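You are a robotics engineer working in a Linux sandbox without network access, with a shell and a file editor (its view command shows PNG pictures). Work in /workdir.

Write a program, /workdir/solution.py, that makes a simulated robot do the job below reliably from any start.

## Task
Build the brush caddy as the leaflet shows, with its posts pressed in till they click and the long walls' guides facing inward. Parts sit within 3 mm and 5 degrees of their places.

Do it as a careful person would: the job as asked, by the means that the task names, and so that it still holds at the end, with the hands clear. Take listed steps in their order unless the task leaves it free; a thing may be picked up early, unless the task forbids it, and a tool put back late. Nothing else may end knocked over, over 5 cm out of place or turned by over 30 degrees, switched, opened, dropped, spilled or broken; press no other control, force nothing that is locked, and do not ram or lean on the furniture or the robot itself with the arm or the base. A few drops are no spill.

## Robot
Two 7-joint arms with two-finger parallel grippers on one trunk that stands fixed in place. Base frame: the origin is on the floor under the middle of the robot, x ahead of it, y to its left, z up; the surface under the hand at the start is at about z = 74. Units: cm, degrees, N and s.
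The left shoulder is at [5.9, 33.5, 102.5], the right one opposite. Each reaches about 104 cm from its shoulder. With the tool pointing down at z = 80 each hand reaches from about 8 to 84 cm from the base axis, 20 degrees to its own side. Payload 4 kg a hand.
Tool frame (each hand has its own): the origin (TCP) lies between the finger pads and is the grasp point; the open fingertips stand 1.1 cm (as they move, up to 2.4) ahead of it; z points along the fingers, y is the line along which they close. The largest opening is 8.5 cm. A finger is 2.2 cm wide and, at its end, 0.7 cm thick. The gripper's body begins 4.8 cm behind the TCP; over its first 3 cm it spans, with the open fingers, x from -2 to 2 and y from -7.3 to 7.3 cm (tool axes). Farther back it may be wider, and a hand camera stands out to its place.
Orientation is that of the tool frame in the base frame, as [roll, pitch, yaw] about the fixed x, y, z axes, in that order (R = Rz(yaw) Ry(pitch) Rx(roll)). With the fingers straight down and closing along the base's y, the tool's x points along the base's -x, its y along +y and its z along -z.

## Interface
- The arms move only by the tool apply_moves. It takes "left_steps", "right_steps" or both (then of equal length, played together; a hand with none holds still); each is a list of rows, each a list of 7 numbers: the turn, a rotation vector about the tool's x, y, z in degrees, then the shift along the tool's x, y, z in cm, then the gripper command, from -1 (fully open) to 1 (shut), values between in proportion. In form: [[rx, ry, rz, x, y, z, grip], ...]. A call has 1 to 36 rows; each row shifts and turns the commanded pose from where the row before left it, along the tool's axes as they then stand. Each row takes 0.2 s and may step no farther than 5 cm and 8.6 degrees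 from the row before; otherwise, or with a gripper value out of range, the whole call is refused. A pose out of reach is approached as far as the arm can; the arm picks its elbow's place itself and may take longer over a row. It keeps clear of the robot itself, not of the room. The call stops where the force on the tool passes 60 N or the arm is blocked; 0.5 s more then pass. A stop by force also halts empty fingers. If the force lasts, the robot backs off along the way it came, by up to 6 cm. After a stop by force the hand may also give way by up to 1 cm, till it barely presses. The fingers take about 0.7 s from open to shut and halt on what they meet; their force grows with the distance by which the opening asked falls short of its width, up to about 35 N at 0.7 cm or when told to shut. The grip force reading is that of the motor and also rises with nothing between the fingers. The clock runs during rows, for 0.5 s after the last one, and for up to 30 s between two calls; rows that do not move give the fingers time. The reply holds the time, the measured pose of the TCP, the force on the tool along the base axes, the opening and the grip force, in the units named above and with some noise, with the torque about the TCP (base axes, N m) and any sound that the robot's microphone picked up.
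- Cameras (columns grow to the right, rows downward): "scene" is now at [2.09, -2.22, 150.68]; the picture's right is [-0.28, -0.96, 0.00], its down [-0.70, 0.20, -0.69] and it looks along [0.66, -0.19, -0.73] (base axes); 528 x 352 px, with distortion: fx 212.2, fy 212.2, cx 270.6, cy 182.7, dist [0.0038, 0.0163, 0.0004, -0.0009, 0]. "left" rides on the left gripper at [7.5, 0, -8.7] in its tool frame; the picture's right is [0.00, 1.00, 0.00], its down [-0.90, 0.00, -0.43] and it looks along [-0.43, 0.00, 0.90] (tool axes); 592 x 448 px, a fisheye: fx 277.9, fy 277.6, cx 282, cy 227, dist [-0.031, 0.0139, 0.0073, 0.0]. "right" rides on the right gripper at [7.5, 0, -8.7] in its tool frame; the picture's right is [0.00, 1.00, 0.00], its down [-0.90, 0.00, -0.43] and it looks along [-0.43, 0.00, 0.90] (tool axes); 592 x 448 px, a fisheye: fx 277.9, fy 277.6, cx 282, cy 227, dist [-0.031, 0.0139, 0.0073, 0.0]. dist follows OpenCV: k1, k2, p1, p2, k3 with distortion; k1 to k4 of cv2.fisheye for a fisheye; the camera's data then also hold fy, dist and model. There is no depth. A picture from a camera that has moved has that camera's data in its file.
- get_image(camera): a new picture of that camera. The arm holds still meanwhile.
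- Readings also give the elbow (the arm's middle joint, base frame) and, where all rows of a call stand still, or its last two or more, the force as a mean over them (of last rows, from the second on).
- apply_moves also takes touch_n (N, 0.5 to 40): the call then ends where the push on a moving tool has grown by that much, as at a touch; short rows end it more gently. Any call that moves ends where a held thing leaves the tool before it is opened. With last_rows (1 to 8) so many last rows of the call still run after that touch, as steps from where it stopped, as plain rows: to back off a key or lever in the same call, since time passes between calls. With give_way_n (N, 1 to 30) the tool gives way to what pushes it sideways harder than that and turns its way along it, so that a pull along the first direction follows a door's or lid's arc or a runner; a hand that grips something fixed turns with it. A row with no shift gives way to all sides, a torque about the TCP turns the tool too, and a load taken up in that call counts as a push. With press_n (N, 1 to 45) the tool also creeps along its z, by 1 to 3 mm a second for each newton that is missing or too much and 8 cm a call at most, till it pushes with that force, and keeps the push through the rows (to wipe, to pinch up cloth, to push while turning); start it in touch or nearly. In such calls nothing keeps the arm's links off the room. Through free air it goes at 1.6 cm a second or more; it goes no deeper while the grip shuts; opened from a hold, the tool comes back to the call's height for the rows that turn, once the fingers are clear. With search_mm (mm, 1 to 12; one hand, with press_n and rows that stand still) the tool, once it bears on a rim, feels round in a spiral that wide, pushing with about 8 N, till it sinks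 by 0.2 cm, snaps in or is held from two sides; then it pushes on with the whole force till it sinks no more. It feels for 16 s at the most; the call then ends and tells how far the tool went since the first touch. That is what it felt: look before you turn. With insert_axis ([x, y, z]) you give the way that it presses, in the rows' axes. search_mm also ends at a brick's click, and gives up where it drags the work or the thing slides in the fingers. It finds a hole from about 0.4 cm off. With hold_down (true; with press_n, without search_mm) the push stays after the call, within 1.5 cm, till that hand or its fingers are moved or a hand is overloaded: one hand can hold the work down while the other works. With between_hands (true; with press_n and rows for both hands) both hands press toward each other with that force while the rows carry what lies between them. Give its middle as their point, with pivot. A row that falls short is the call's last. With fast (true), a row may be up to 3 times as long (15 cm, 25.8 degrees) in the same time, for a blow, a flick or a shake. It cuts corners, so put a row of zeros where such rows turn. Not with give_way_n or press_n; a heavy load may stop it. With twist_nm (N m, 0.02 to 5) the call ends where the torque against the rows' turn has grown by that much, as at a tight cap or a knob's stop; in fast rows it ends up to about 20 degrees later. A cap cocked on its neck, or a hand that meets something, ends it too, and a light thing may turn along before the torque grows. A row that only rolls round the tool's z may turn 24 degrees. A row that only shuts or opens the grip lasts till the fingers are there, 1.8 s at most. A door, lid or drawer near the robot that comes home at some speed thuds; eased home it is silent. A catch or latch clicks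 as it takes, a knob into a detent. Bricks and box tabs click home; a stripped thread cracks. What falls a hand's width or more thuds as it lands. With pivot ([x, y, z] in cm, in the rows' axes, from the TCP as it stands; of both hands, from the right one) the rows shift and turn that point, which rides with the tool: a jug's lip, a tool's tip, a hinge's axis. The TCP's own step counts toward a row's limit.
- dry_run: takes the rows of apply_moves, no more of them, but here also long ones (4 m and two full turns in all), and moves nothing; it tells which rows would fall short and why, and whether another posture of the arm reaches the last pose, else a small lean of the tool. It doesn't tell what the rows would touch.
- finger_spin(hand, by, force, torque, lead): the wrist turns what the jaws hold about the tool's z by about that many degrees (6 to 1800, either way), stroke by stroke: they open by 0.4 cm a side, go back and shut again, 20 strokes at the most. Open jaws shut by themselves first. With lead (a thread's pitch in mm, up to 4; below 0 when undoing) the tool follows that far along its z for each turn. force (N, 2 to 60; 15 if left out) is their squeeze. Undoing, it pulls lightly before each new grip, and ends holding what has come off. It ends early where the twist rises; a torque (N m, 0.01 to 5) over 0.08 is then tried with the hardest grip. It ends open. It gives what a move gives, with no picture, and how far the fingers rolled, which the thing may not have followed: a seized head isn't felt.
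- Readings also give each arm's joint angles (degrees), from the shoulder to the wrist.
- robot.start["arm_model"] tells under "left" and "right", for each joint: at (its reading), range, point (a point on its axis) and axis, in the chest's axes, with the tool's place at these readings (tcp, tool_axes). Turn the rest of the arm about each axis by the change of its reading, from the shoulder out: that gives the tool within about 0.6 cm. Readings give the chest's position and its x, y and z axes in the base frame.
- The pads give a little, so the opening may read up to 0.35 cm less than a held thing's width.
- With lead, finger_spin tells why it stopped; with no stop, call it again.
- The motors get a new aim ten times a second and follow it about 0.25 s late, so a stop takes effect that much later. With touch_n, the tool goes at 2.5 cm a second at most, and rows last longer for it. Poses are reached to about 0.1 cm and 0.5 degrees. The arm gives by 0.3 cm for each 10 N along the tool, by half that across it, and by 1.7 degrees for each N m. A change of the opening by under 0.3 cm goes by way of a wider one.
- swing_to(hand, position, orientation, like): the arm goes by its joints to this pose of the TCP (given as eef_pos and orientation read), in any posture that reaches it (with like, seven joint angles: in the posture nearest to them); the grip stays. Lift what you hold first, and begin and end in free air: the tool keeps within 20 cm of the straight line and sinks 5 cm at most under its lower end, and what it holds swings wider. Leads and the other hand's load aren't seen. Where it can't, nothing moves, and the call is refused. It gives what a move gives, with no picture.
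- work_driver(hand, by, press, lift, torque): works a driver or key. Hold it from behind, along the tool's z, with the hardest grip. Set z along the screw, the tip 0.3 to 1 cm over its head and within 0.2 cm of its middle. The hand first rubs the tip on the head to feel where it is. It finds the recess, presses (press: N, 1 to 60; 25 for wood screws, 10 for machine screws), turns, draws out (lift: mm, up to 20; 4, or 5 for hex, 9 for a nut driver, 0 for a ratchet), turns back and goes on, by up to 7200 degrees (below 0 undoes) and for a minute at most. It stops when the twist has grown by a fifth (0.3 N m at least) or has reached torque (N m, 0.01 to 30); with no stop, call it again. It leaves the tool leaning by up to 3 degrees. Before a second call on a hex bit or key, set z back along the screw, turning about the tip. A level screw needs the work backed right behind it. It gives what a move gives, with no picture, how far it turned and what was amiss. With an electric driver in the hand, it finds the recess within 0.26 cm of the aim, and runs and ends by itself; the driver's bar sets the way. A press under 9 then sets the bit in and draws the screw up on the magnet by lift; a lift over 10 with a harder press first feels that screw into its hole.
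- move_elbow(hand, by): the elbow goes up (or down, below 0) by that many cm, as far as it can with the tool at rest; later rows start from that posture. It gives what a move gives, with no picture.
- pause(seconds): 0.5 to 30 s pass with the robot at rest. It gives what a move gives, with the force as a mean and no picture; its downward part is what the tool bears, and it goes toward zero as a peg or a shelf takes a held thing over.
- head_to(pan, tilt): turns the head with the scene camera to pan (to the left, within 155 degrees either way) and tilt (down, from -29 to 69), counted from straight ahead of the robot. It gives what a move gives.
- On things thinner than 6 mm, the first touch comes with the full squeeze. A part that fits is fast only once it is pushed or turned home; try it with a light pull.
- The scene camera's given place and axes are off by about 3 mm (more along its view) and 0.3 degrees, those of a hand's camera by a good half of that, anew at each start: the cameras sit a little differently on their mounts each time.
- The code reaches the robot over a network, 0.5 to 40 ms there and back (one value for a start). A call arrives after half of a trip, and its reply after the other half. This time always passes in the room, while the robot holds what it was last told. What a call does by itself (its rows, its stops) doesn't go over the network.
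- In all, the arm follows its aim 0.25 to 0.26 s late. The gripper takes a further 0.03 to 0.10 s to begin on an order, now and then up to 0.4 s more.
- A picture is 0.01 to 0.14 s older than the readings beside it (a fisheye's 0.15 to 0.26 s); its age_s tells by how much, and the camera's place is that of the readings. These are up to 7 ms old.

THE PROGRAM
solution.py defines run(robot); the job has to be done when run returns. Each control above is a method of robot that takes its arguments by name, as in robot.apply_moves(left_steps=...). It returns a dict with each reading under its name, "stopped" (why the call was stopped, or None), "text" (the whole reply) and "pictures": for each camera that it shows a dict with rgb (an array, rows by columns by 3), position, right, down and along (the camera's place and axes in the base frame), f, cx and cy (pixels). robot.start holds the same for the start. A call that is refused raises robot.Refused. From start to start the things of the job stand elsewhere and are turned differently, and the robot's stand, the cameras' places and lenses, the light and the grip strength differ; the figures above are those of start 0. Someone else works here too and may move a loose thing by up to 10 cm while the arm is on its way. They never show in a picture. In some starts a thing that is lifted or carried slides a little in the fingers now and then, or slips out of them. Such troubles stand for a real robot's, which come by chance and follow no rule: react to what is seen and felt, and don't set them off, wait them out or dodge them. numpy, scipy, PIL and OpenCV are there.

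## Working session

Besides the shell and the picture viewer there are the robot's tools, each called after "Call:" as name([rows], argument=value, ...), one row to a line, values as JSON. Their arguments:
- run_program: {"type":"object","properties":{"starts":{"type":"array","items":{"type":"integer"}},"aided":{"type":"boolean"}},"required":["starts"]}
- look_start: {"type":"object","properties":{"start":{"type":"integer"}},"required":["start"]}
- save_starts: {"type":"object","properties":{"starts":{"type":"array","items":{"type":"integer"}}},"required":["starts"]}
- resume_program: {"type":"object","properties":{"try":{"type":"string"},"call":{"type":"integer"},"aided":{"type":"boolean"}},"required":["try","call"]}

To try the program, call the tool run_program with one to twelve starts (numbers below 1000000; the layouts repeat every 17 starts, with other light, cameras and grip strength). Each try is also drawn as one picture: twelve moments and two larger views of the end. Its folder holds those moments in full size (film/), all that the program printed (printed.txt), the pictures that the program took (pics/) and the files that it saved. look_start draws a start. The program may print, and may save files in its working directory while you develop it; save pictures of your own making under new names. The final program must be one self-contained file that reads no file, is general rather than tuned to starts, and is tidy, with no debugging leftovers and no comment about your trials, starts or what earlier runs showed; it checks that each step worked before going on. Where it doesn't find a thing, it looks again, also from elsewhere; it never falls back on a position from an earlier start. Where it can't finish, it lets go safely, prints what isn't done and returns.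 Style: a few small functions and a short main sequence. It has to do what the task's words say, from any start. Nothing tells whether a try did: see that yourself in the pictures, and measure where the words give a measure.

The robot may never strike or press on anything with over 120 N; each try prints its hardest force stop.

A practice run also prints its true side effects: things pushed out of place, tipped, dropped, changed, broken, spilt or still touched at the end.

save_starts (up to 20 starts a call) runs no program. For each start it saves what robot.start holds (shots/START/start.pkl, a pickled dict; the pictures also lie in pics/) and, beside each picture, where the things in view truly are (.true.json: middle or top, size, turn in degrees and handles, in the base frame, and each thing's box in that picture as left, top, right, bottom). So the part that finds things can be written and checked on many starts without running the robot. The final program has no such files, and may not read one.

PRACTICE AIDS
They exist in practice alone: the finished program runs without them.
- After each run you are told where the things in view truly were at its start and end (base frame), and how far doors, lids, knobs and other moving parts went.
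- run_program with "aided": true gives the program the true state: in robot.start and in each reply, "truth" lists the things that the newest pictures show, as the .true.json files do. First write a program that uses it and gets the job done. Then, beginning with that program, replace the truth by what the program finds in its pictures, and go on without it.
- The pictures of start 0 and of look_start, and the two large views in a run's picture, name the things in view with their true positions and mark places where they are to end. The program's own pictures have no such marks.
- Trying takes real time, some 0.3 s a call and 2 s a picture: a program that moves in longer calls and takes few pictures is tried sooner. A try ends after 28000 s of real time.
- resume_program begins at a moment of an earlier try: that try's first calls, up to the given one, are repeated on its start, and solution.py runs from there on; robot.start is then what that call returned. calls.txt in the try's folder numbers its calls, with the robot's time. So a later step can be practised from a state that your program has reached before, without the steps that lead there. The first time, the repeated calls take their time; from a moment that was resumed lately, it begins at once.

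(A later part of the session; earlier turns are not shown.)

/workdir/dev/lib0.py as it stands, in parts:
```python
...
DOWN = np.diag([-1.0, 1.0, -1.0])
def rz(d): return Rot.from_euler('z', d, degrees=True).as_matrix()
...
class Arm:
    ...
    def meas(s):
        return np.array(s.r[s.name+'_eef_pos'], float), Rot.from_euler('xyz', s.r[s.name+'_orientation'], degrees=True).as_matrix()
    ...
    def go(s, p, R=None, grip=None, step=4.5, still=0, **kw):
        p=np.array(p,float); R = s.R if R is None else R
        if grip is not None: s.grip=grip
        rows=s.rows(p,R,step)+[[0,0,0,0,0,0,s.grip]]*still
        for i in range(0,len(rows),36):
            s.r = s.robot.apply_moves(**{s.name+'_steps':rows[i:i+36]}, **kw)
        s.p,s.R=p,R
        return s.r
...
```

Call:
run_program(starts=[0], aided=true)

```text
start 0: the program ran to its end; ended at 24 s after 24 calls; force stops 0; side effects: none; picture: runs/002_start0/film.png
truly, at the start (base frame, cm): caddy base middle [55.4, -9.7, 74.8], turned -94.0 degrees; drain grate middle [66.9, -18.2, 75.7], turned -80.0 degrees; long wall panel middle [64.2, 17.0, 78.9], turned -90.0 degrees; end wall panel middle [53.0, 22.8, 78.9], turned -90.0 degrees; long wall panel middle [58.7, 17.0, 78.9], turned -90.0 degrees; end wall panel middle [53.0, 11.2, 78.9], turned -90.0 degrees; dividing panel middle [46.5, 17.0, 78.4], turned -90.0 degrees; top rim middle [58.1, -36.3, 77.0], turned -88.0 degrees; corner post middle [65.9, -27.0, 80.2], turned -88.0 degrees; corner post middle [66.1, -33.0, 80.2], turned -88.0 degrees; corner post middle [66.3, -39.0, 80.2], turned -88.0 degrees; corner post middle [66.5, -45.0, 80.2], turned -88.0 degrees; post block middle [56.3, -36.4, 75.3], turned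 -88.0 degrees; panel rack middle [54.0, 17.0, 74.9], turned -90.0 degrees; caddy leaflet middle [84.3, -33.9, 87.3], turned -95.0 degrees
truly, at the end (base frame, cm): caddy base middle [55.4, -9.7, 74.8], turned -94.0 degrees; drain grate middle [66.9, -18.2, 75.7], turned -80.0 degrees; long wall panel middle [64.2, 17.0, 78.9], turned -90.0 degrees; end wall panel middle [53.0, 22.8, 78.9], turned -90.0 degrees; long wall panel middle [58.7, 17.0, 78.9], turned -90.0 degrees; end wall panel middle [53.0, 11.2, 78.9], turned -90.0 degrees; dividing panel middle [46.5, 17.0, 78.4], turned -90.0 degrees; top rim middle [58.1, -36.3, 77.0], turned -88.0 degrees; corner post middle [65.9, -27.0, 80.2], turned -88.0 degrees; corner post middle [66.1, -33.0, 80.2], turned -88.0 degrees; corner post middle [66.3, -39.0, 80.2], turned -88.0 degrees; corner post middle [66.5, -45.0, 80.2], turned -88.0 degrees; panel rack middle [54.0, 17.0, 74.9], turned -90.0 degrees; post block middle [56.3, -36.4, 75.3], turned -88.0 degrees; yellow dishcloth middle [81.1, 1.5, 76.5]; caddy leaflet middle [84.3, -33.9, 87.3], turned -95.0 degrees
t: 2.6
left_eef_pos: [48.98, 23.57, 100.9]
left_orientation: [-180.0, 0.0, -179.9]
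left_ft_force: [-0.1, 0.3, -0.7]
left_wrist_torque: [0.03, 0.01, 0.03]
left_width: 8.51
left_finger_force: 0.0
left_joint angles: [-9.8, 23.1, -32.0, 88.3, 12.6, 72.2, 155.9]
left_elbow: [21.78, 36.34, 141.37]
right_eef_pos: [64.21, -33.95, 97.48]
right_orientation: [-179.9, 44.4, 180.0]
right_ft_force: [1.0, -0.6, 0.1]
right_wrist_torque: [0.04, -0.01, 0.03]
right_width: 8.51
right_finger_force: 0.0
right_joint angles: [-17.8, 21.9, -21.1, 114.7, 90.2, 6.9, 93.9]
right_elbow: [20.7, -38.26, 141.61]
right joints allow a turn about the tool's z of: [360.0, -170.0]
chest position: [0.01, 0.01, 102.46]
chest axes: [[1.0, 0.0, 0.0], [0.0, 1.0, 0.0], [0.0, 0.0, 1.0]]
head pan, tilt: [-16.1, 46.5]
leaf [ 64.2538424  -33.9         97.32299874] [ 64.21 -33.95  97.48] None []
leaf1 [ 78.65428805 -26.         101.58734489] [ 78.51 -26.14 101.62] None []
leaf2 [ 78.65428805 -42.         101.58734489] [ 78.71 -42.01 101.72] None []
leaf3 [ 73.58111753 -42.          94.34446916] [ 73.37 -41.98  94.38] None []
leaf4 [ 73.58111753 -26.          94.34446916] [ 73.41 -26.19  94.35] None []
posts [ 69.03195205 -30.          92.9231948 ] [ 70.28 -28.92  93.32] None []
rim [ 61.03276523 -36.          91.92427617] [ 62.86 -34.95  90.4 ] None []
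grate [ 69.93276523 -18.2         90.62427617] [ 70.   -20.45  90.99] None []
base [58.43206821 -9.7        83.92334928] [ 60.49 -11.85  81.59] None []
base2 [55.64455146 -9.7        81.64921767] [ 58.37 -11.76  78.83] None []
rack [61.03195205 17.         90.9231948 ] [60.84 16.98 91.03] None []
rack2 [52.41996746 17.         89.8683531 ] [52.38 16.98 89.86] None []
```

```bash
cd /workdir; ls -R runs/002_start0 | head -80; cat runs/002_start0/calls.txt | cut -c1-300
```

```text
runs/002_start0:
calls.txt
film
film.png
pics
printed.txt
shots.pkl
solution.py

runs/002_start0/film:
00_0s.png
01_0s.png
02_6s.png
03_6s.png
04_12s.png
05_12s.png
06_19s.png
07_19s.png
08_24s.png
09_24s.png
10_24s.png
11_24s.png

runs/002_start0/pics:
000_left.json
000_left.png
000_right.json
000_right.png
000_scene.json
000_scene.png
002_right.json
002_right.png
004_right.json
004_right.png
007_right.json
007_right.png
009_right.json
009_right.png
011_right.json
011_right.png
014_right.json
014_right.png
016_right.json
016_right.png
018_right.json
018_right.png
021_right.json
021_right.png
023_right.json
023_right.png
025_left.json
025_left.png
028_left.json
028_left.png
1 2.6 s apply_moves
2 2.6 s get_image
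3 4.9 s apply_moves
4 4.9 s get_image
5 6.2 s apply_moves
6 6.2 s get_image
7 7.1 s apply_moves
8 7.1 s get_image
9 9.2 s apply_moves
10 9.2 s get_image
11 12.2 s apply_moves
12 12.2 s get_image
13 14.6 s apply_moves
14 14.6 s get_image
15 16.5 s apply_moves
16 16.5 s get_image
17 18.6 s apply_moves
18 18.6 s get_image
19 19.9 s apply_moves
20 19.9 s get_image
21 21.8 s apply_moves
22 21.8 s get_image
23 23.8 s apply_moves
24 23.8 s get_image
```

View /workdir/runs/002_start0/film.png

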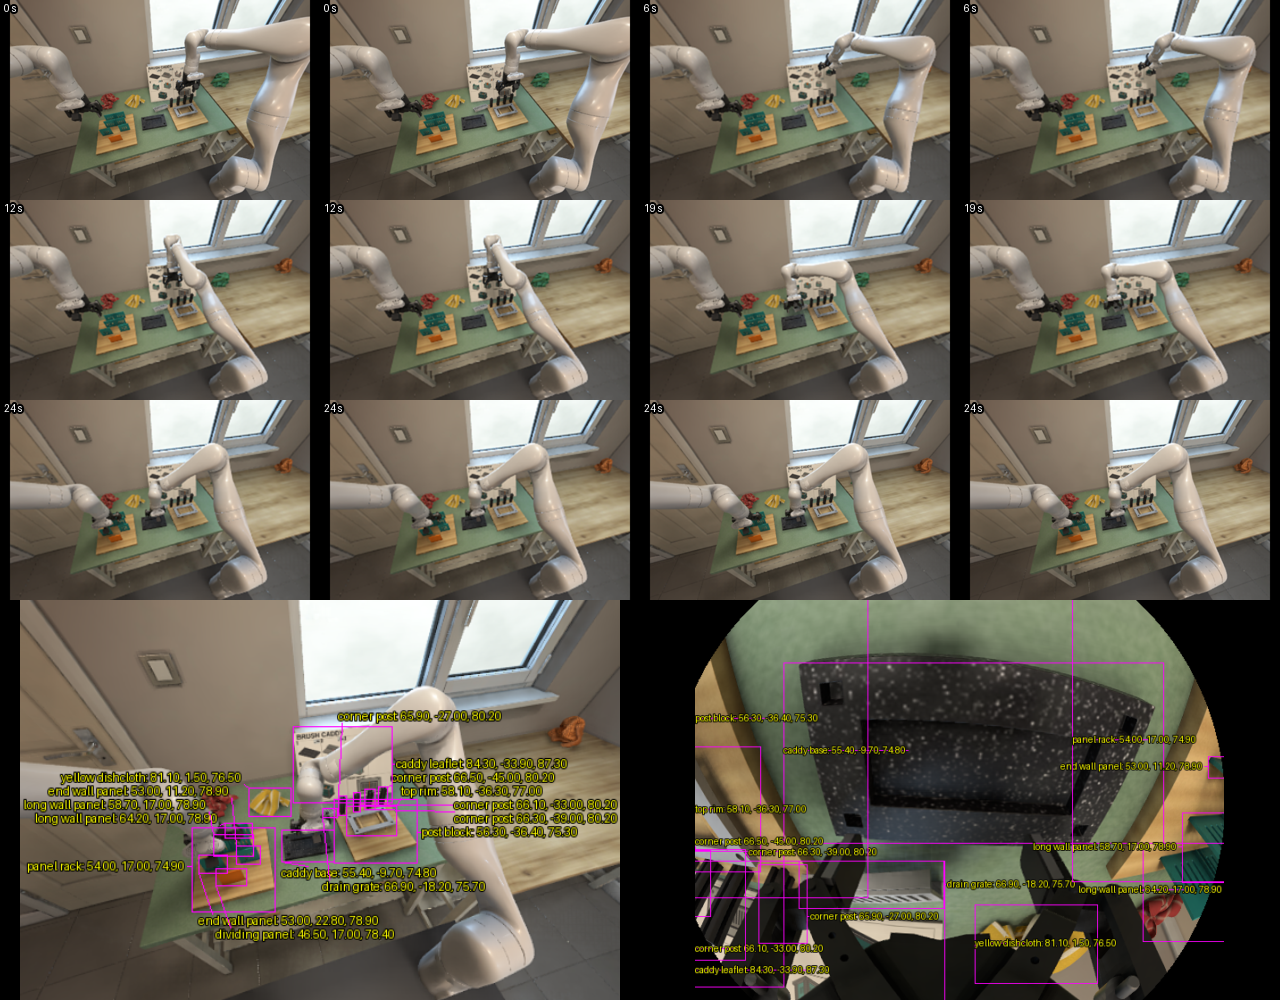

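```bash
cd /workdir; cat > dev/vw.py <<'EOF'
import numpy as np, cv2, pickle
def project(cam, P):
    P=np.asarray(P,float)-cam['position']
    x,y,z=P@cam['right'],P@cam['down'],P@cam['along']
    k=cam['dist']
    if cam['model']=='fisheye':
        r=np.hypot(x,y)+1e-12; t=np.arctan2(r,z); t2=t*t
        s=t*(1+t2*(k[0]+t2*(k[1]+t2*(k[2]+t2*k[3]))))/r
        u,v=x*s,y*s
    else:
        x,y=x/z,y/z; r2=x*x+y*y; s=1+r2*(k[0]+r2*(k[1]+r2*k[4]))
        u=x*s+2*k[2]*x*y+k[3]*(r2+2*x*x); v=y*s+k[2]*(r2+2*y*y)+2*k[3]*x*y
    return np.stack([u*cam['f']+cam['cx'],v*cam['fy']+cam['cy']],-1)
def plane(cam,c,a,b,w,h,res):
    i,j=np.meshgrid((np.arange(int(w/res))+.5)*res-w/2,(np.arange(int(h/res))+.5)*res-h/2)
    P=np.array(c)+i[...,None]*np.array(a)+j[...,None]*np.array(b)
    uv=project(cam,P).astype(np.float32)
    return cv2.remap(cam['rgb'],uv[...,0],uv[...,1],cv2.INTER_CUBIC)
def save(n,im): cv2.imwrite(n,im[...,::-1] if im.ndim==3 else im)
def gam(im,g=0.55): return (255*(im/255.)**g).astype(np.uint8)
EOF
python3 -c "
import sys; sys.path.insert(0,'dev')
from vw import *
S=pickle.load(open('runs/002_start0/shots.pkl','rb'))
ims=[cv2.resize(s[1]['rgb'][::-1,::-1],None,fx=1.5,fy=1.5,interpolation=cv2.INTER_CUBIC) for s in S]
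save('/tmp/a.png',np.vstack([np.hstack(ims[1:3]),np.hstack([ims[4],ims[3]])]))
save('/tmp/b.png',cv2.resize(S[0][1]['rgb'][::-1,::-1],None,fx=2.5,fy=2.5,interpolation=cv2.INTER_CUBIC))
"
```

```text
(no output)
```

View /tmp/b.png

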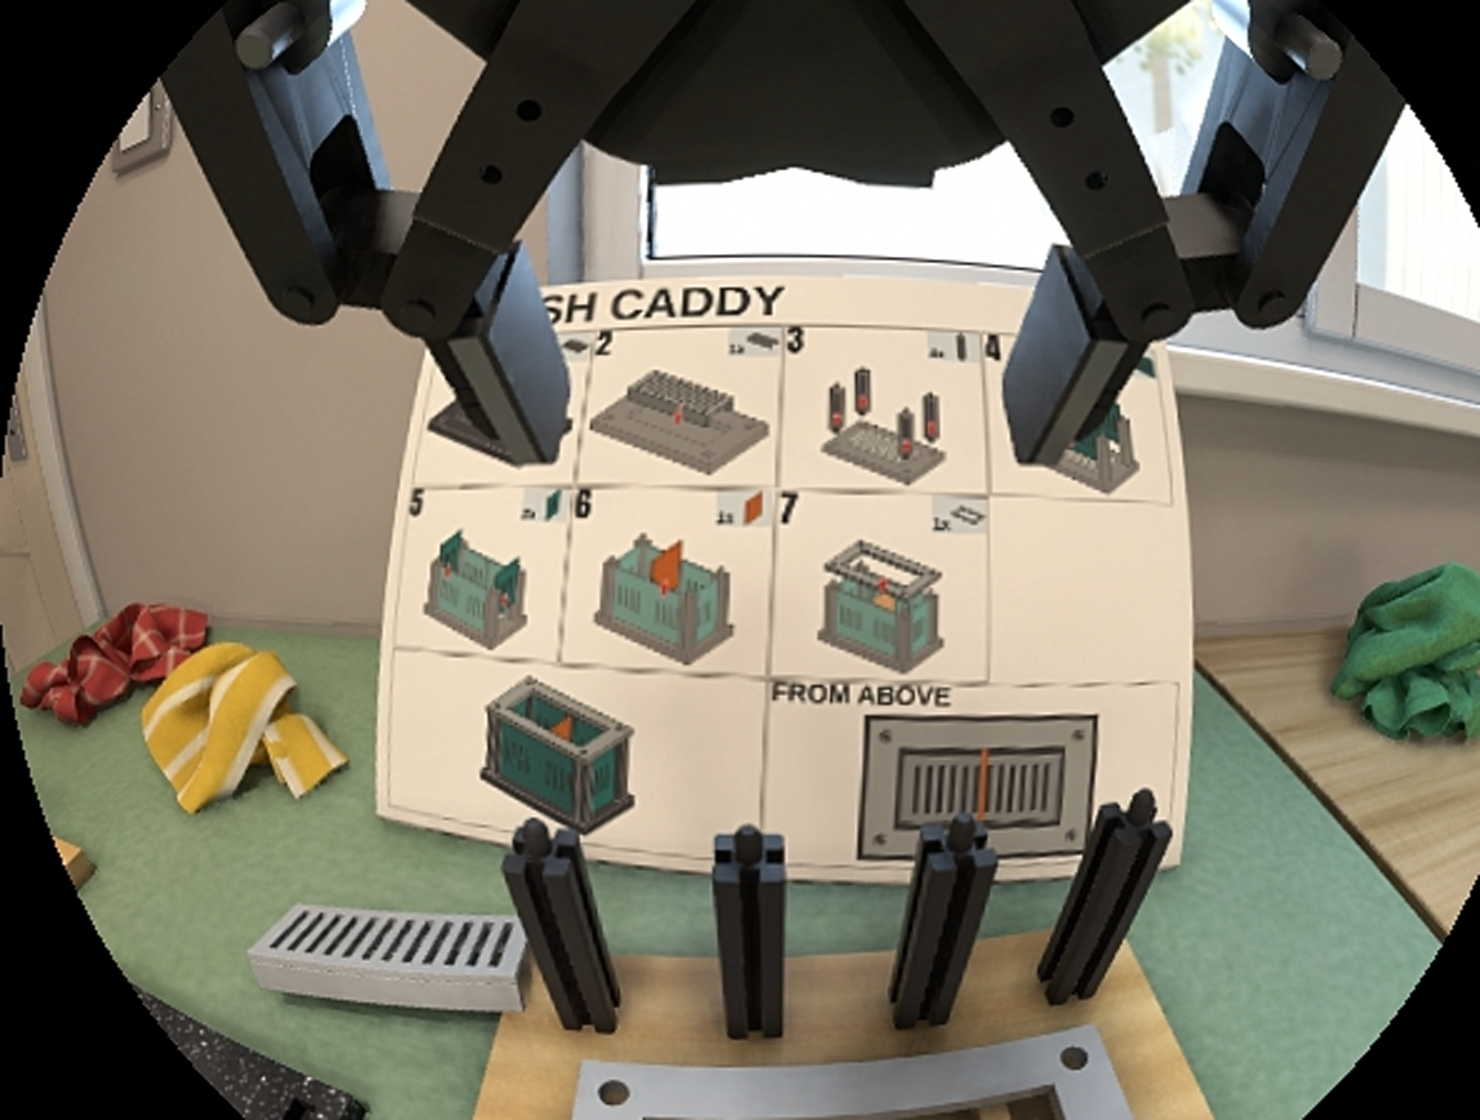

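View /tmp/a.png

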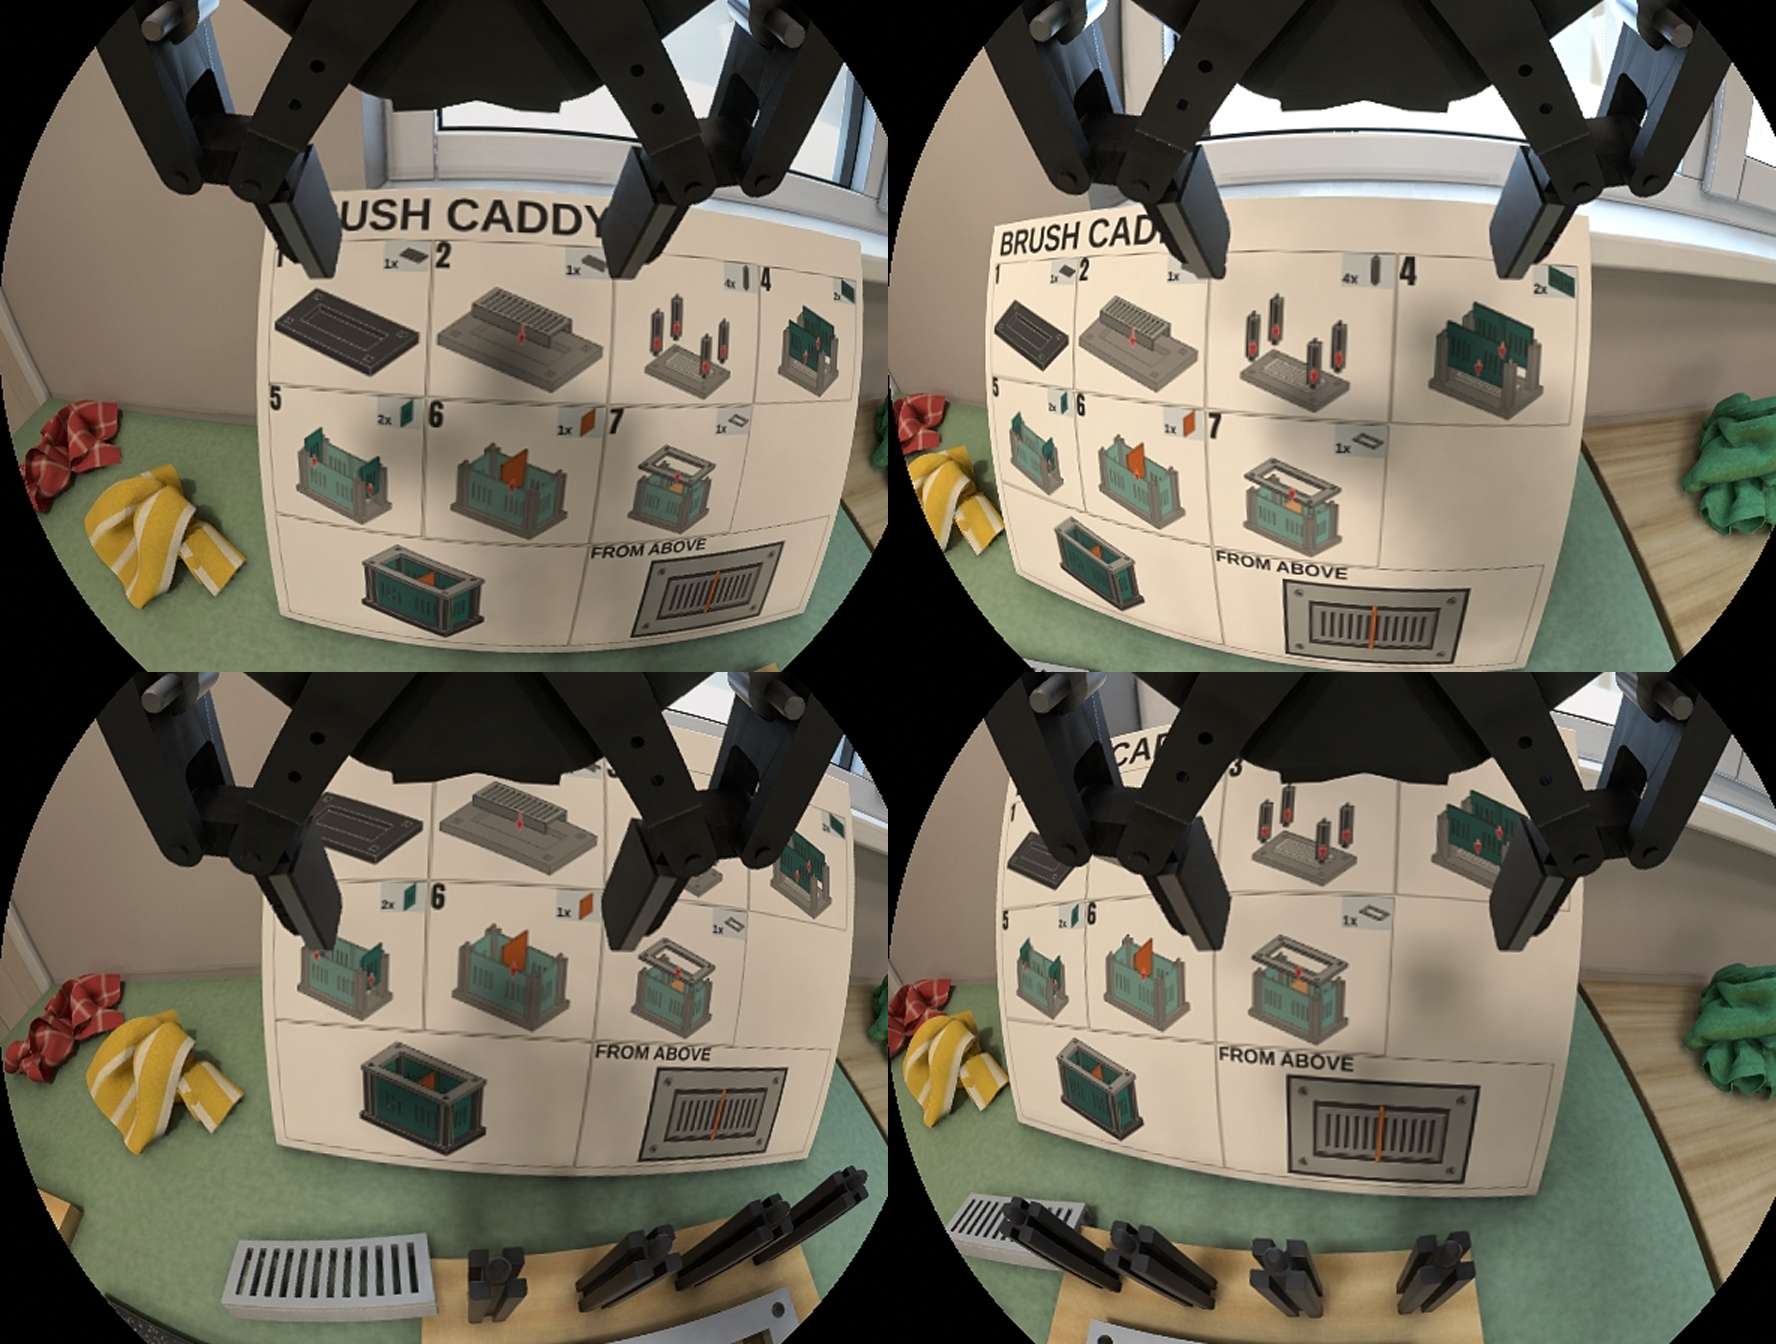

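```bash
cd /workdir; python3 -c "
import sys; sys.path.insert(0,'dev')
from vw import *
S=pickle.load(open('runs/002_start0/shots.pkl','rb'))
ims=[gam(cv2.resize(s[1]['rgb'][::-1,::-1],None,fx=1.6,fy=1.6,interpolation=cv2.INTER_CUBIC),0.7) for s in S]
save('/tmp/a.png',np.vstack([np.hstack(ims[5:7]),np.hstack(ims[7:9])]))
ims=[gam(cv2.resize(s[1]['rgb'][::-1,::-1][100:,100:500],None,fx=2.3,fy=2.3,interpolation=cv2.INTER_CUBIC),0.7) for s in S]
save('/tmp/b.png',np.hstack(ims[10:12]))
print(S[-1][2])
"
```

```text
[{'name': 'caddy base', 'centre': [55.4, -9.7, 74.8], 'size': [18.0, 11.0, 1.6], 'yaw': -94.0, 'tilt': 0, 'foot_top_z': [74.0, 75.6]}, {'name': 'drain grate', 'centre': [66.9, -18.2, 75.7], 'size': [11.9, 4.9, 1.8], 'yaw': -80.0, 'tilt': 21, 'foot_top_z': [74.0, 77.4]}, {'name': 'long wall panel', 'centre': [64.2, 17.0, 78.9], 'size': [13.6, 0.9, 8.6], 'yaw': -90.0, 'tilt': 0, 'foot_top_z': [74.6, 83.2]}, {'name': 'end wall panel', 'centre': [53.0, 22.8, 78.9], 'size': [6.6, 0.4, 8.6], 'yaw': -90.0, 'tilt': 0, 'foot_top_z': [74.6, 83.2]}, {'name': 'long wall panel', 'centre': [58.7, 17.0, 78.9], 'size': [13.6, 0.9, 8.6], 'yaw': -90.0, 'tilt': 0, 'foot_top_z': [74.6, 83.2]}, {'name': 'end wall panel', 'centre': [53.0, 11.2, 78.9], 'size': [6.6, 0.4, 8.6], 'yaw': -90.0, 'tilt': 0, 'foot_top_z': [74.6, 83.2]}, {'name': 'dividing panel', 'centre': [46.5, 17.0, 78.4], 'size': [7.2, 0.4, 7.7], 'yaw': -90.0, 'tilt': 0, 'foot_top_z': [74.6, 82.3]}, {'name': 'top rim', 'centre': [58.1, -36.3, 77.0], 'size': [17.2, 10.2, 0.8], 'yaw': -88.0, 'tilt': 0, 'foot_top_z': [76.6, 77.4]}, {'name': 'corner post', 'centre': [65.9, -27.0, 80.2], 'size': [2.0, 2.0, 11.0], 'yaw': -88.0, 'tilt': 0, 'foot_top_z': [74.7, 85.6]}, {'name': 'corner post', 'centre': [66.1, -33.0, 80.2], 'size':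 [2.0, 2.0, 11.0], 'yaw': -88.0, 'tilt': 0, 'foot_top_z': [74.7, 85.6]}, {'name': 'corner post', 'centre': [66.3, -39.0, 80.2], 'size': [2.0, 2.0, 11.0], 'yaw': -88.0, 'tilt': 0, 'foot_top_z': [74.7, 85.6]}, {'name': 'corner post', 'centre': [66.5, -45.0, 80.2], 'size': [2.0, 2.0, 11.0], 'yaw': -88.0, 'tilt': 0, 'foot_top_z': [74.7, 85.6]}, {'name': 'panel rack', 'centre': [54.0, 17.0, 74.9], 'size': [25.0, 26.0, 1.8], 'yaw': -90.0, 'tilt': 0, 'foot_top_z': [74.0, 75.8]}, {'name': 'post block', 'centre': [56.3, -36.4, 75.3], 'size': [25.0, 26.0, 2.6], 'yaw': -88.0, 'tilt': 0, 'foot_top_z': [74.0, 76.6]}, {'name': 'yellow dishcloth', 'centre': [81.1, 1.5, 76.5], 'corners': [[73.6, 1.0, 74.1], [81.3, -7.4, 74.1], [86.1, 9.4, 74.1], [79.3, 10.0, 77.4]], 'top_z': 81.2}, {'name': 'caddy leaflet', 'centre': [84.3, -33.9, 87.3], 'size': [42.0, 19.3, 26.5], 'yaw': -95.0, 'tilt': 0, 'foot_top_z': [74.0, 100.5]}]
```

View /tmp/a.png

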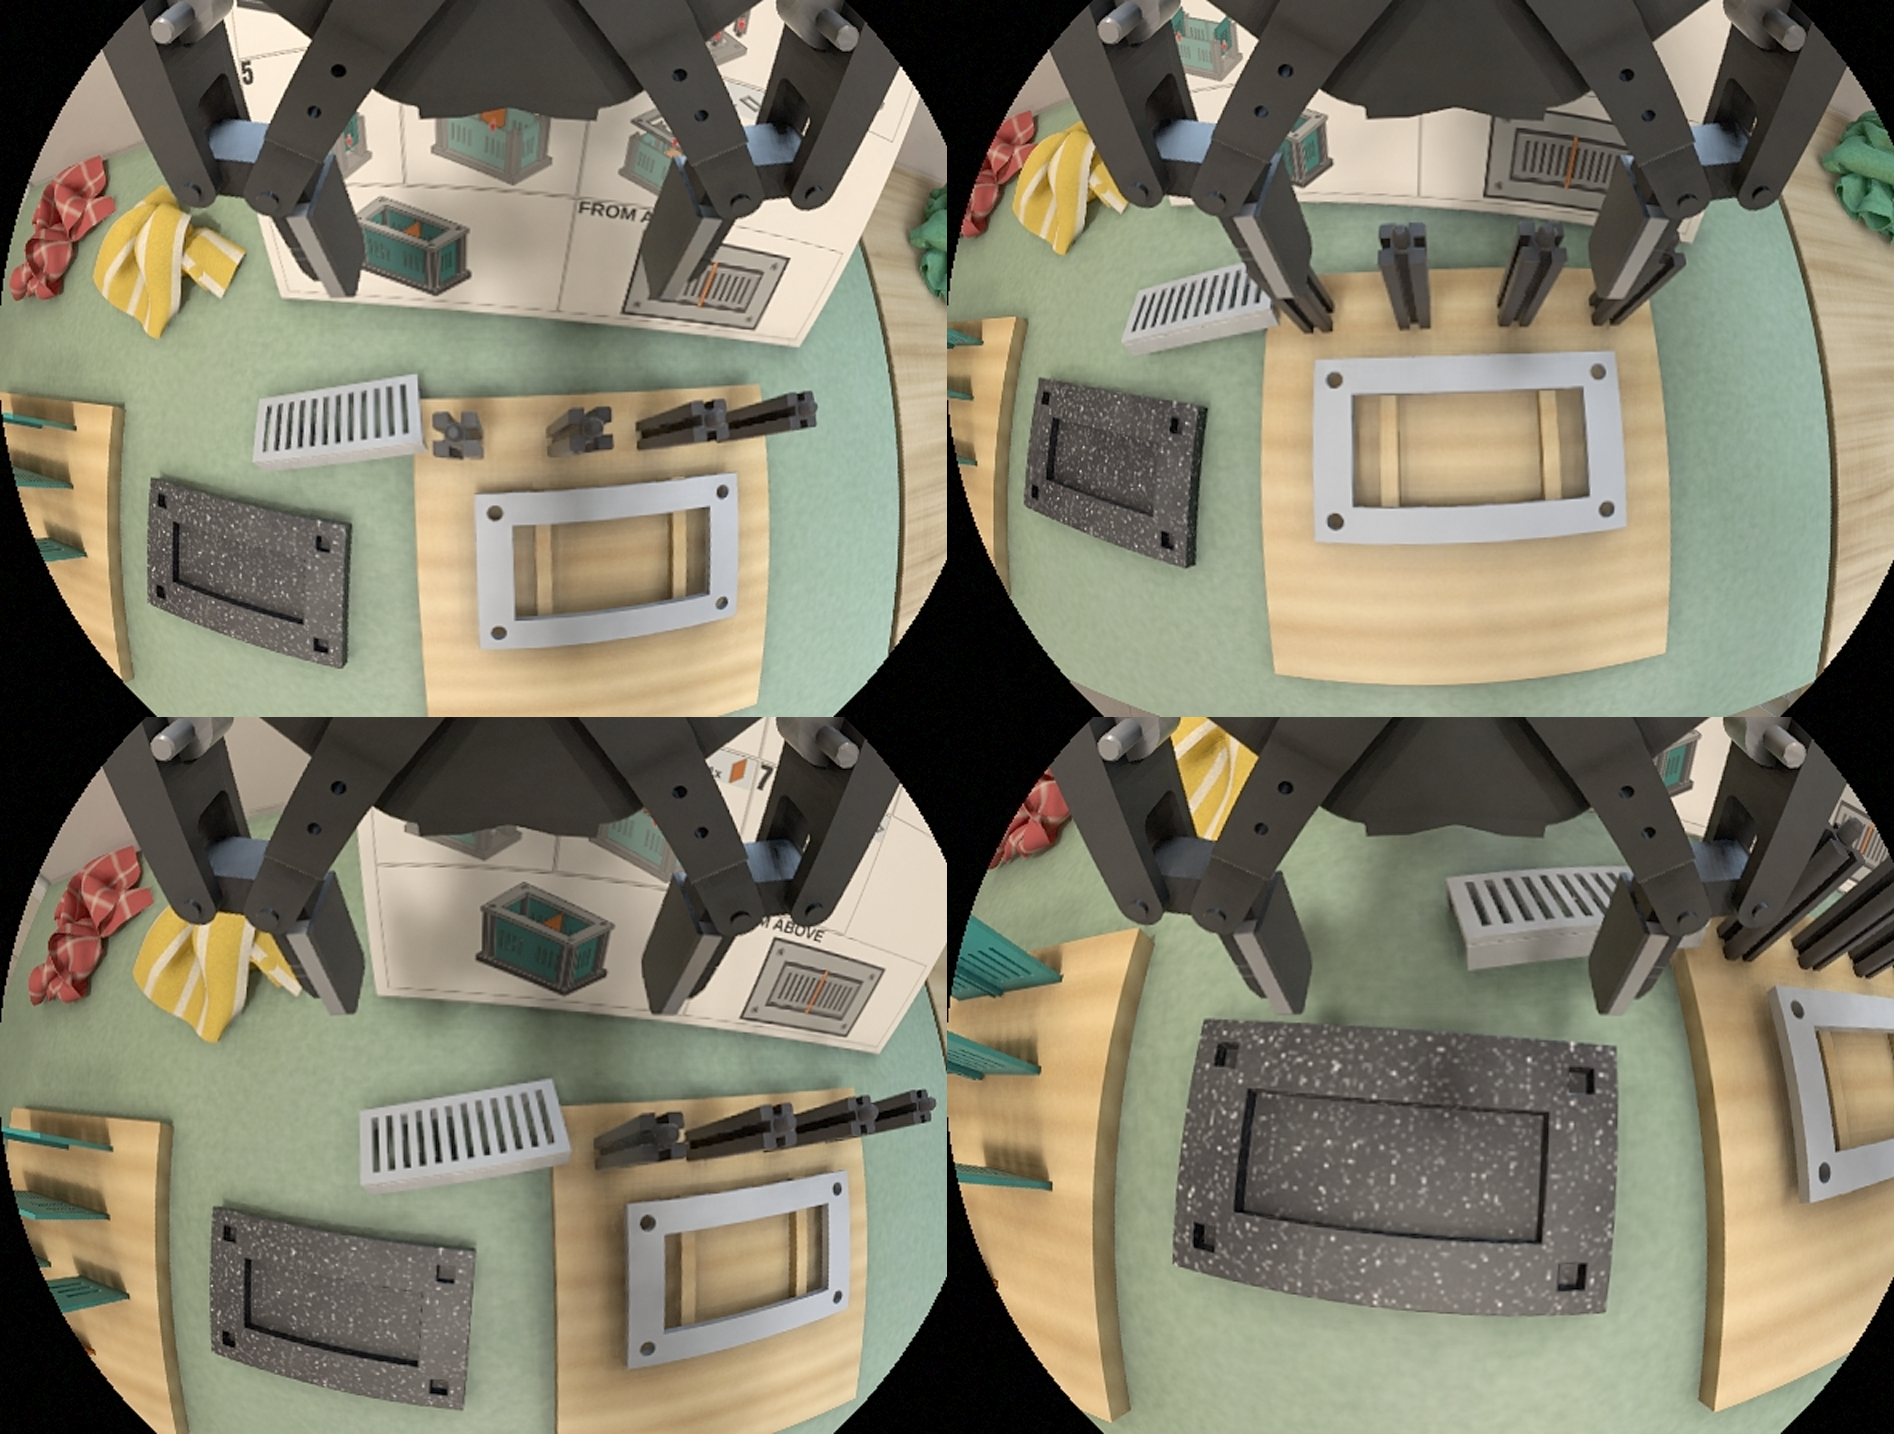

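View /tmp/b.png

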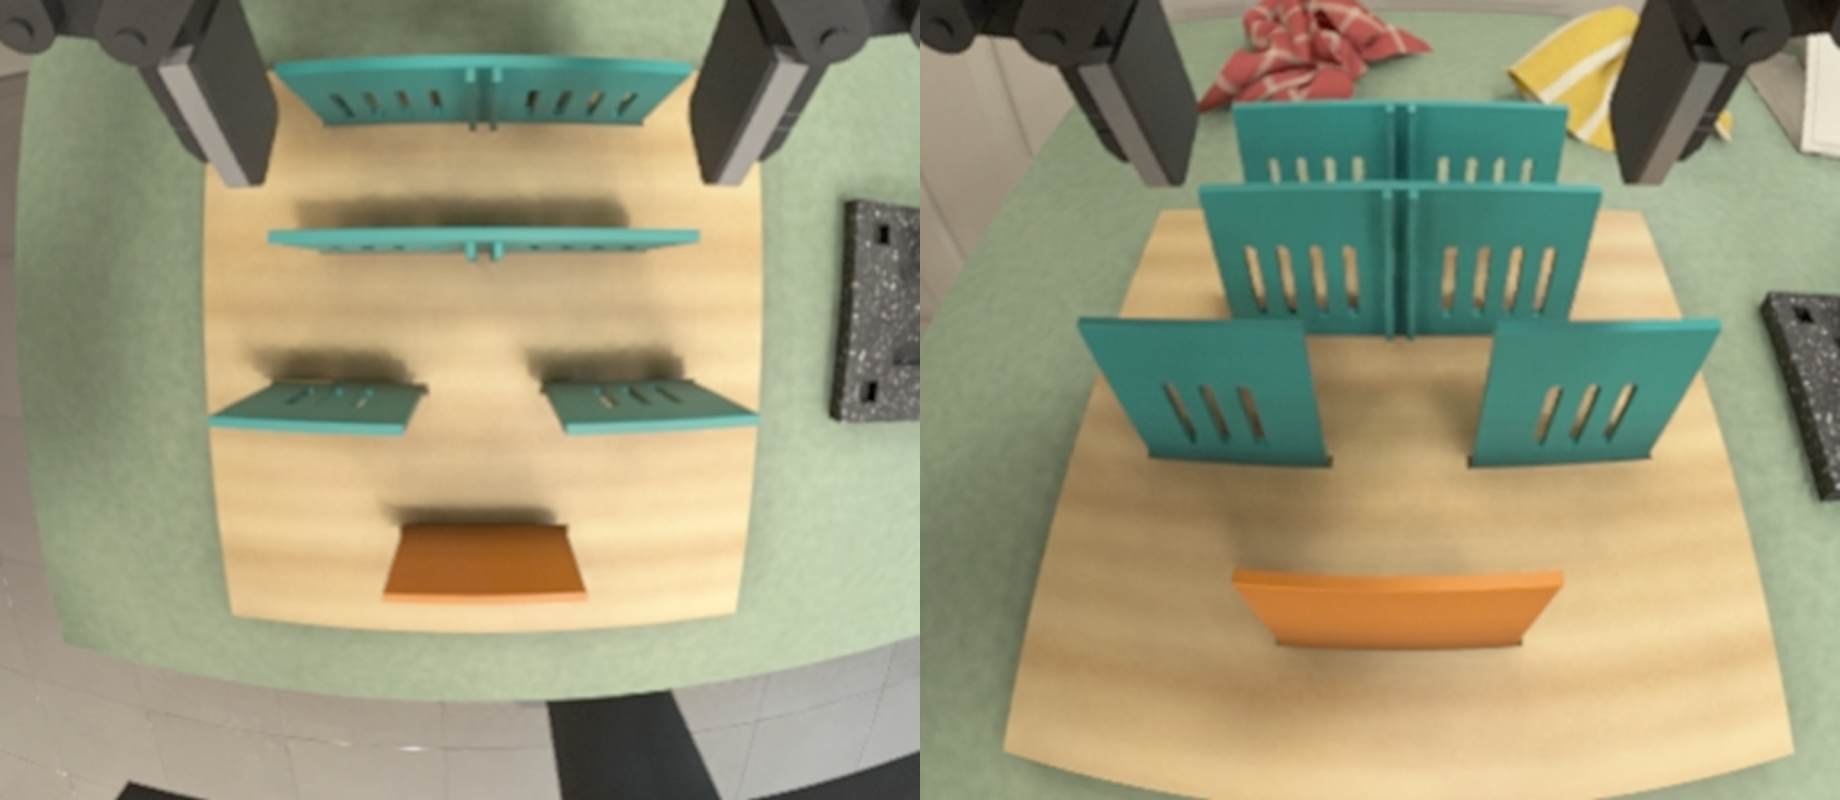

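```bash
cd /workdir; cat >> dev/vw.py <<'EOF'
def grid(im,w,h,res,step=1.0):
    im=im.copy()
    for x in np.arange(-int(w/2),int(w/2)+.01,step):
        u=int(round((x+w/2)/res-.5)); cv2.line(im,(u,0),(u,8 if x%5 else 16),(255,0,0),1); cv2.line(im,(u,im.shape[0]-8),(u,im.shape[0]),(255,0,0),1)
    for y in np.arange(-int(h/2),int(h/2)+.01,step):
        v=int(round((y+h/2)/res-.5)); cv2.line(im,(0,v),(8 if y%5 else 16,v),(255,0,0),1)
    return im
def ax(yaw):
    c,s=np.cos(np.radians(yaw)),np.sin(np.radians(yaw))
    return np.array([c,s,0]),np.array([s,-c,0])
EOF
python3 -c "
import sys; sys.path.insert(0,'dev')
from vw import *
S=pickle.load(open('runs/002_start0/shots.pkl','rb'))
r=.025
a,b=ax(-94); i1=plane(S[8][1],[55.4,-9.7,75.6],a,b,20,12,r)
a,b=ax(-88); i2=plane(S[6][1],[58.1,-36.3,77.4],a,b,20,12,r)
a,b=ax(-90); i3=plane(S[10][1],[56.7,17,83.2],a,b,20,12,r)
a,b=ax(-90); i4=plane(S[11][1],[58.5,17,79],a,[0,0,-1],20,12,r)
ims=[grid(gam(i,.7),20,12,r) for i in (i1,i2,i3,i4)]
save('/tmp/a.png',np.vstack([np.hstack(ims[:2]),np.hstack(ims[2:])]))
"
```

```text
(no output)
```

View /tmp/a.png

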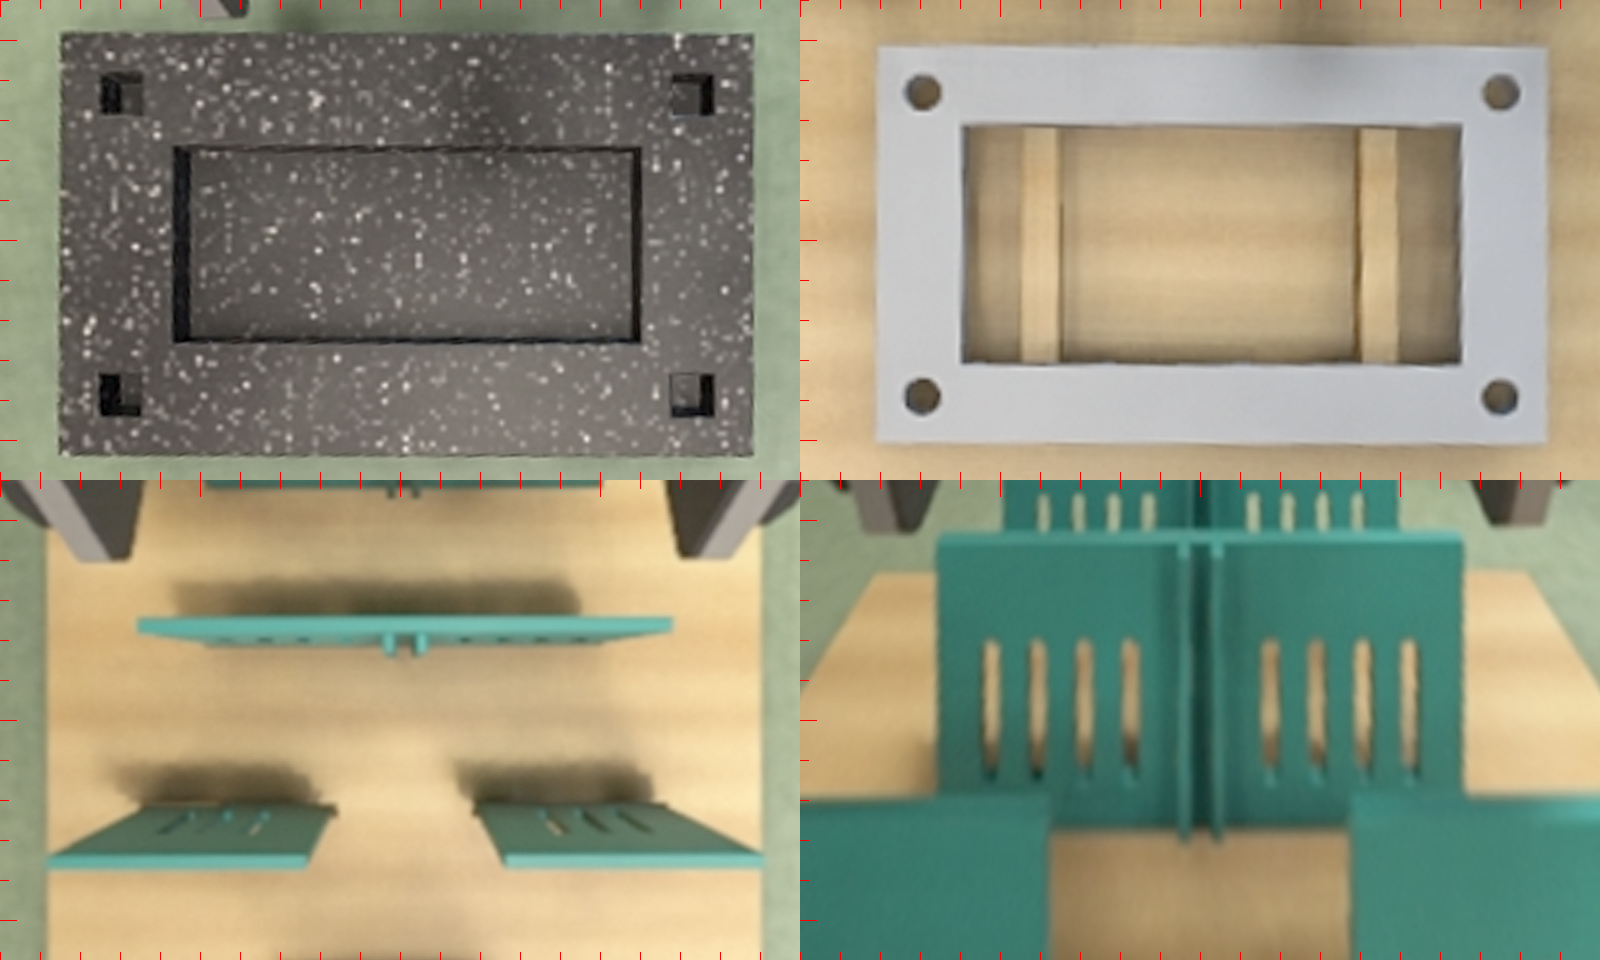

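```bash
cd /workdir; cat dev/lib0.py > solution.py; cat >> solution.py <<'EOF'
import time
def run(robot):
    L,A=Arm(robot,'left'),Arm(robot,'right')
    shots=[]
    def rep(a,tag):
        p,R=a.meas()
        print(tag,'err',np.round(p-a.p,2),np.round(Rot.from_matrix(R@a.R.T).as_rotvec(degrees=True),2),a.r[a.name+'_joint angles'],a.r['stopped'],[ (k,v) for k,v in a.r.items() if 'allow' in k], a.r['t'])
    def snap(a,tag,pause=True):
        if pause: a.r=robot.pause(seconds=0.5); rep(a,'  paused')
        r=robot.get_image(camera=a.name)
        shots.append((tag,r['pictures'][a.name],r.get('truth'),a.meas()))
    for a in (L,A):
        for s in (1,-1):
            r=robot.dry_run(**{a.name+'_steps':[[0,0,s*20,0,0,0,-1]]*17})
            print(a.name,s,r['text'], [k for k in r.keys()])
    B=np.array([55.4,-9.7,0])
    L.go([50,35,100])
    A.go([55.4,-9.7,100]); rep(A,'a')
    A.go([55.4,-9.7,86]); rep(A,'b'); snap(A,'nopause',False); snap(A,'p1'); snap(A,'p2')
    for i in range(3):
        A.go(A.p); rep(A,'zero')
    for d in ([.05,0,0],[.05,0,0],[0,.05,0],[0,.05,0],[0,0,.05],[0,0,.05]):
        A.go(A.p+d); rep(A,'small')
    A.go([55.4,-9.7,92]); rep(A,'c'); snap(A,'y0')
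    for y in (45,90,135,180,225,270):
        A.go([55.4,-9.7,92],rz(y)@DOWN); rep(A,'y%d'%y); snap(A,'y%d'%y)
    A.go([55.4,-9.7,92],rz(135)@DOWN); rep(A,'back')
    A.go([55.4,-9.7,82],rz(135)@DOWN); rep(A,'low'); snap(A,'low')
    A.go([55.4,-9.7,92],rz(0)@DOWN); rep(A,'back');snap(A,'y0b')
    A.go([58,-36,92]); rep(A,'rim'); snap(A,'rim')
    A.go([58,-36,92],rz(90)@DOWN); rep(A,'rim'); snap(A,'rim90')
    A.go([58,-36,92],rz(180)@DOWN); rep(A,'rim'); snap(A,'rim180')
    A.go([66,-33,90],rz(180)@DOWN); rep(A,'post'); snap(A,'post180')
    A.go([66,-33,90],rz(0)@DOWN); rep(A,'post'); snap(A,'post0')
    print(A.r['text'])
    pickle.dump(shots,open('shots.pkl','wb'))
EOF
```

```text
(no output)
```

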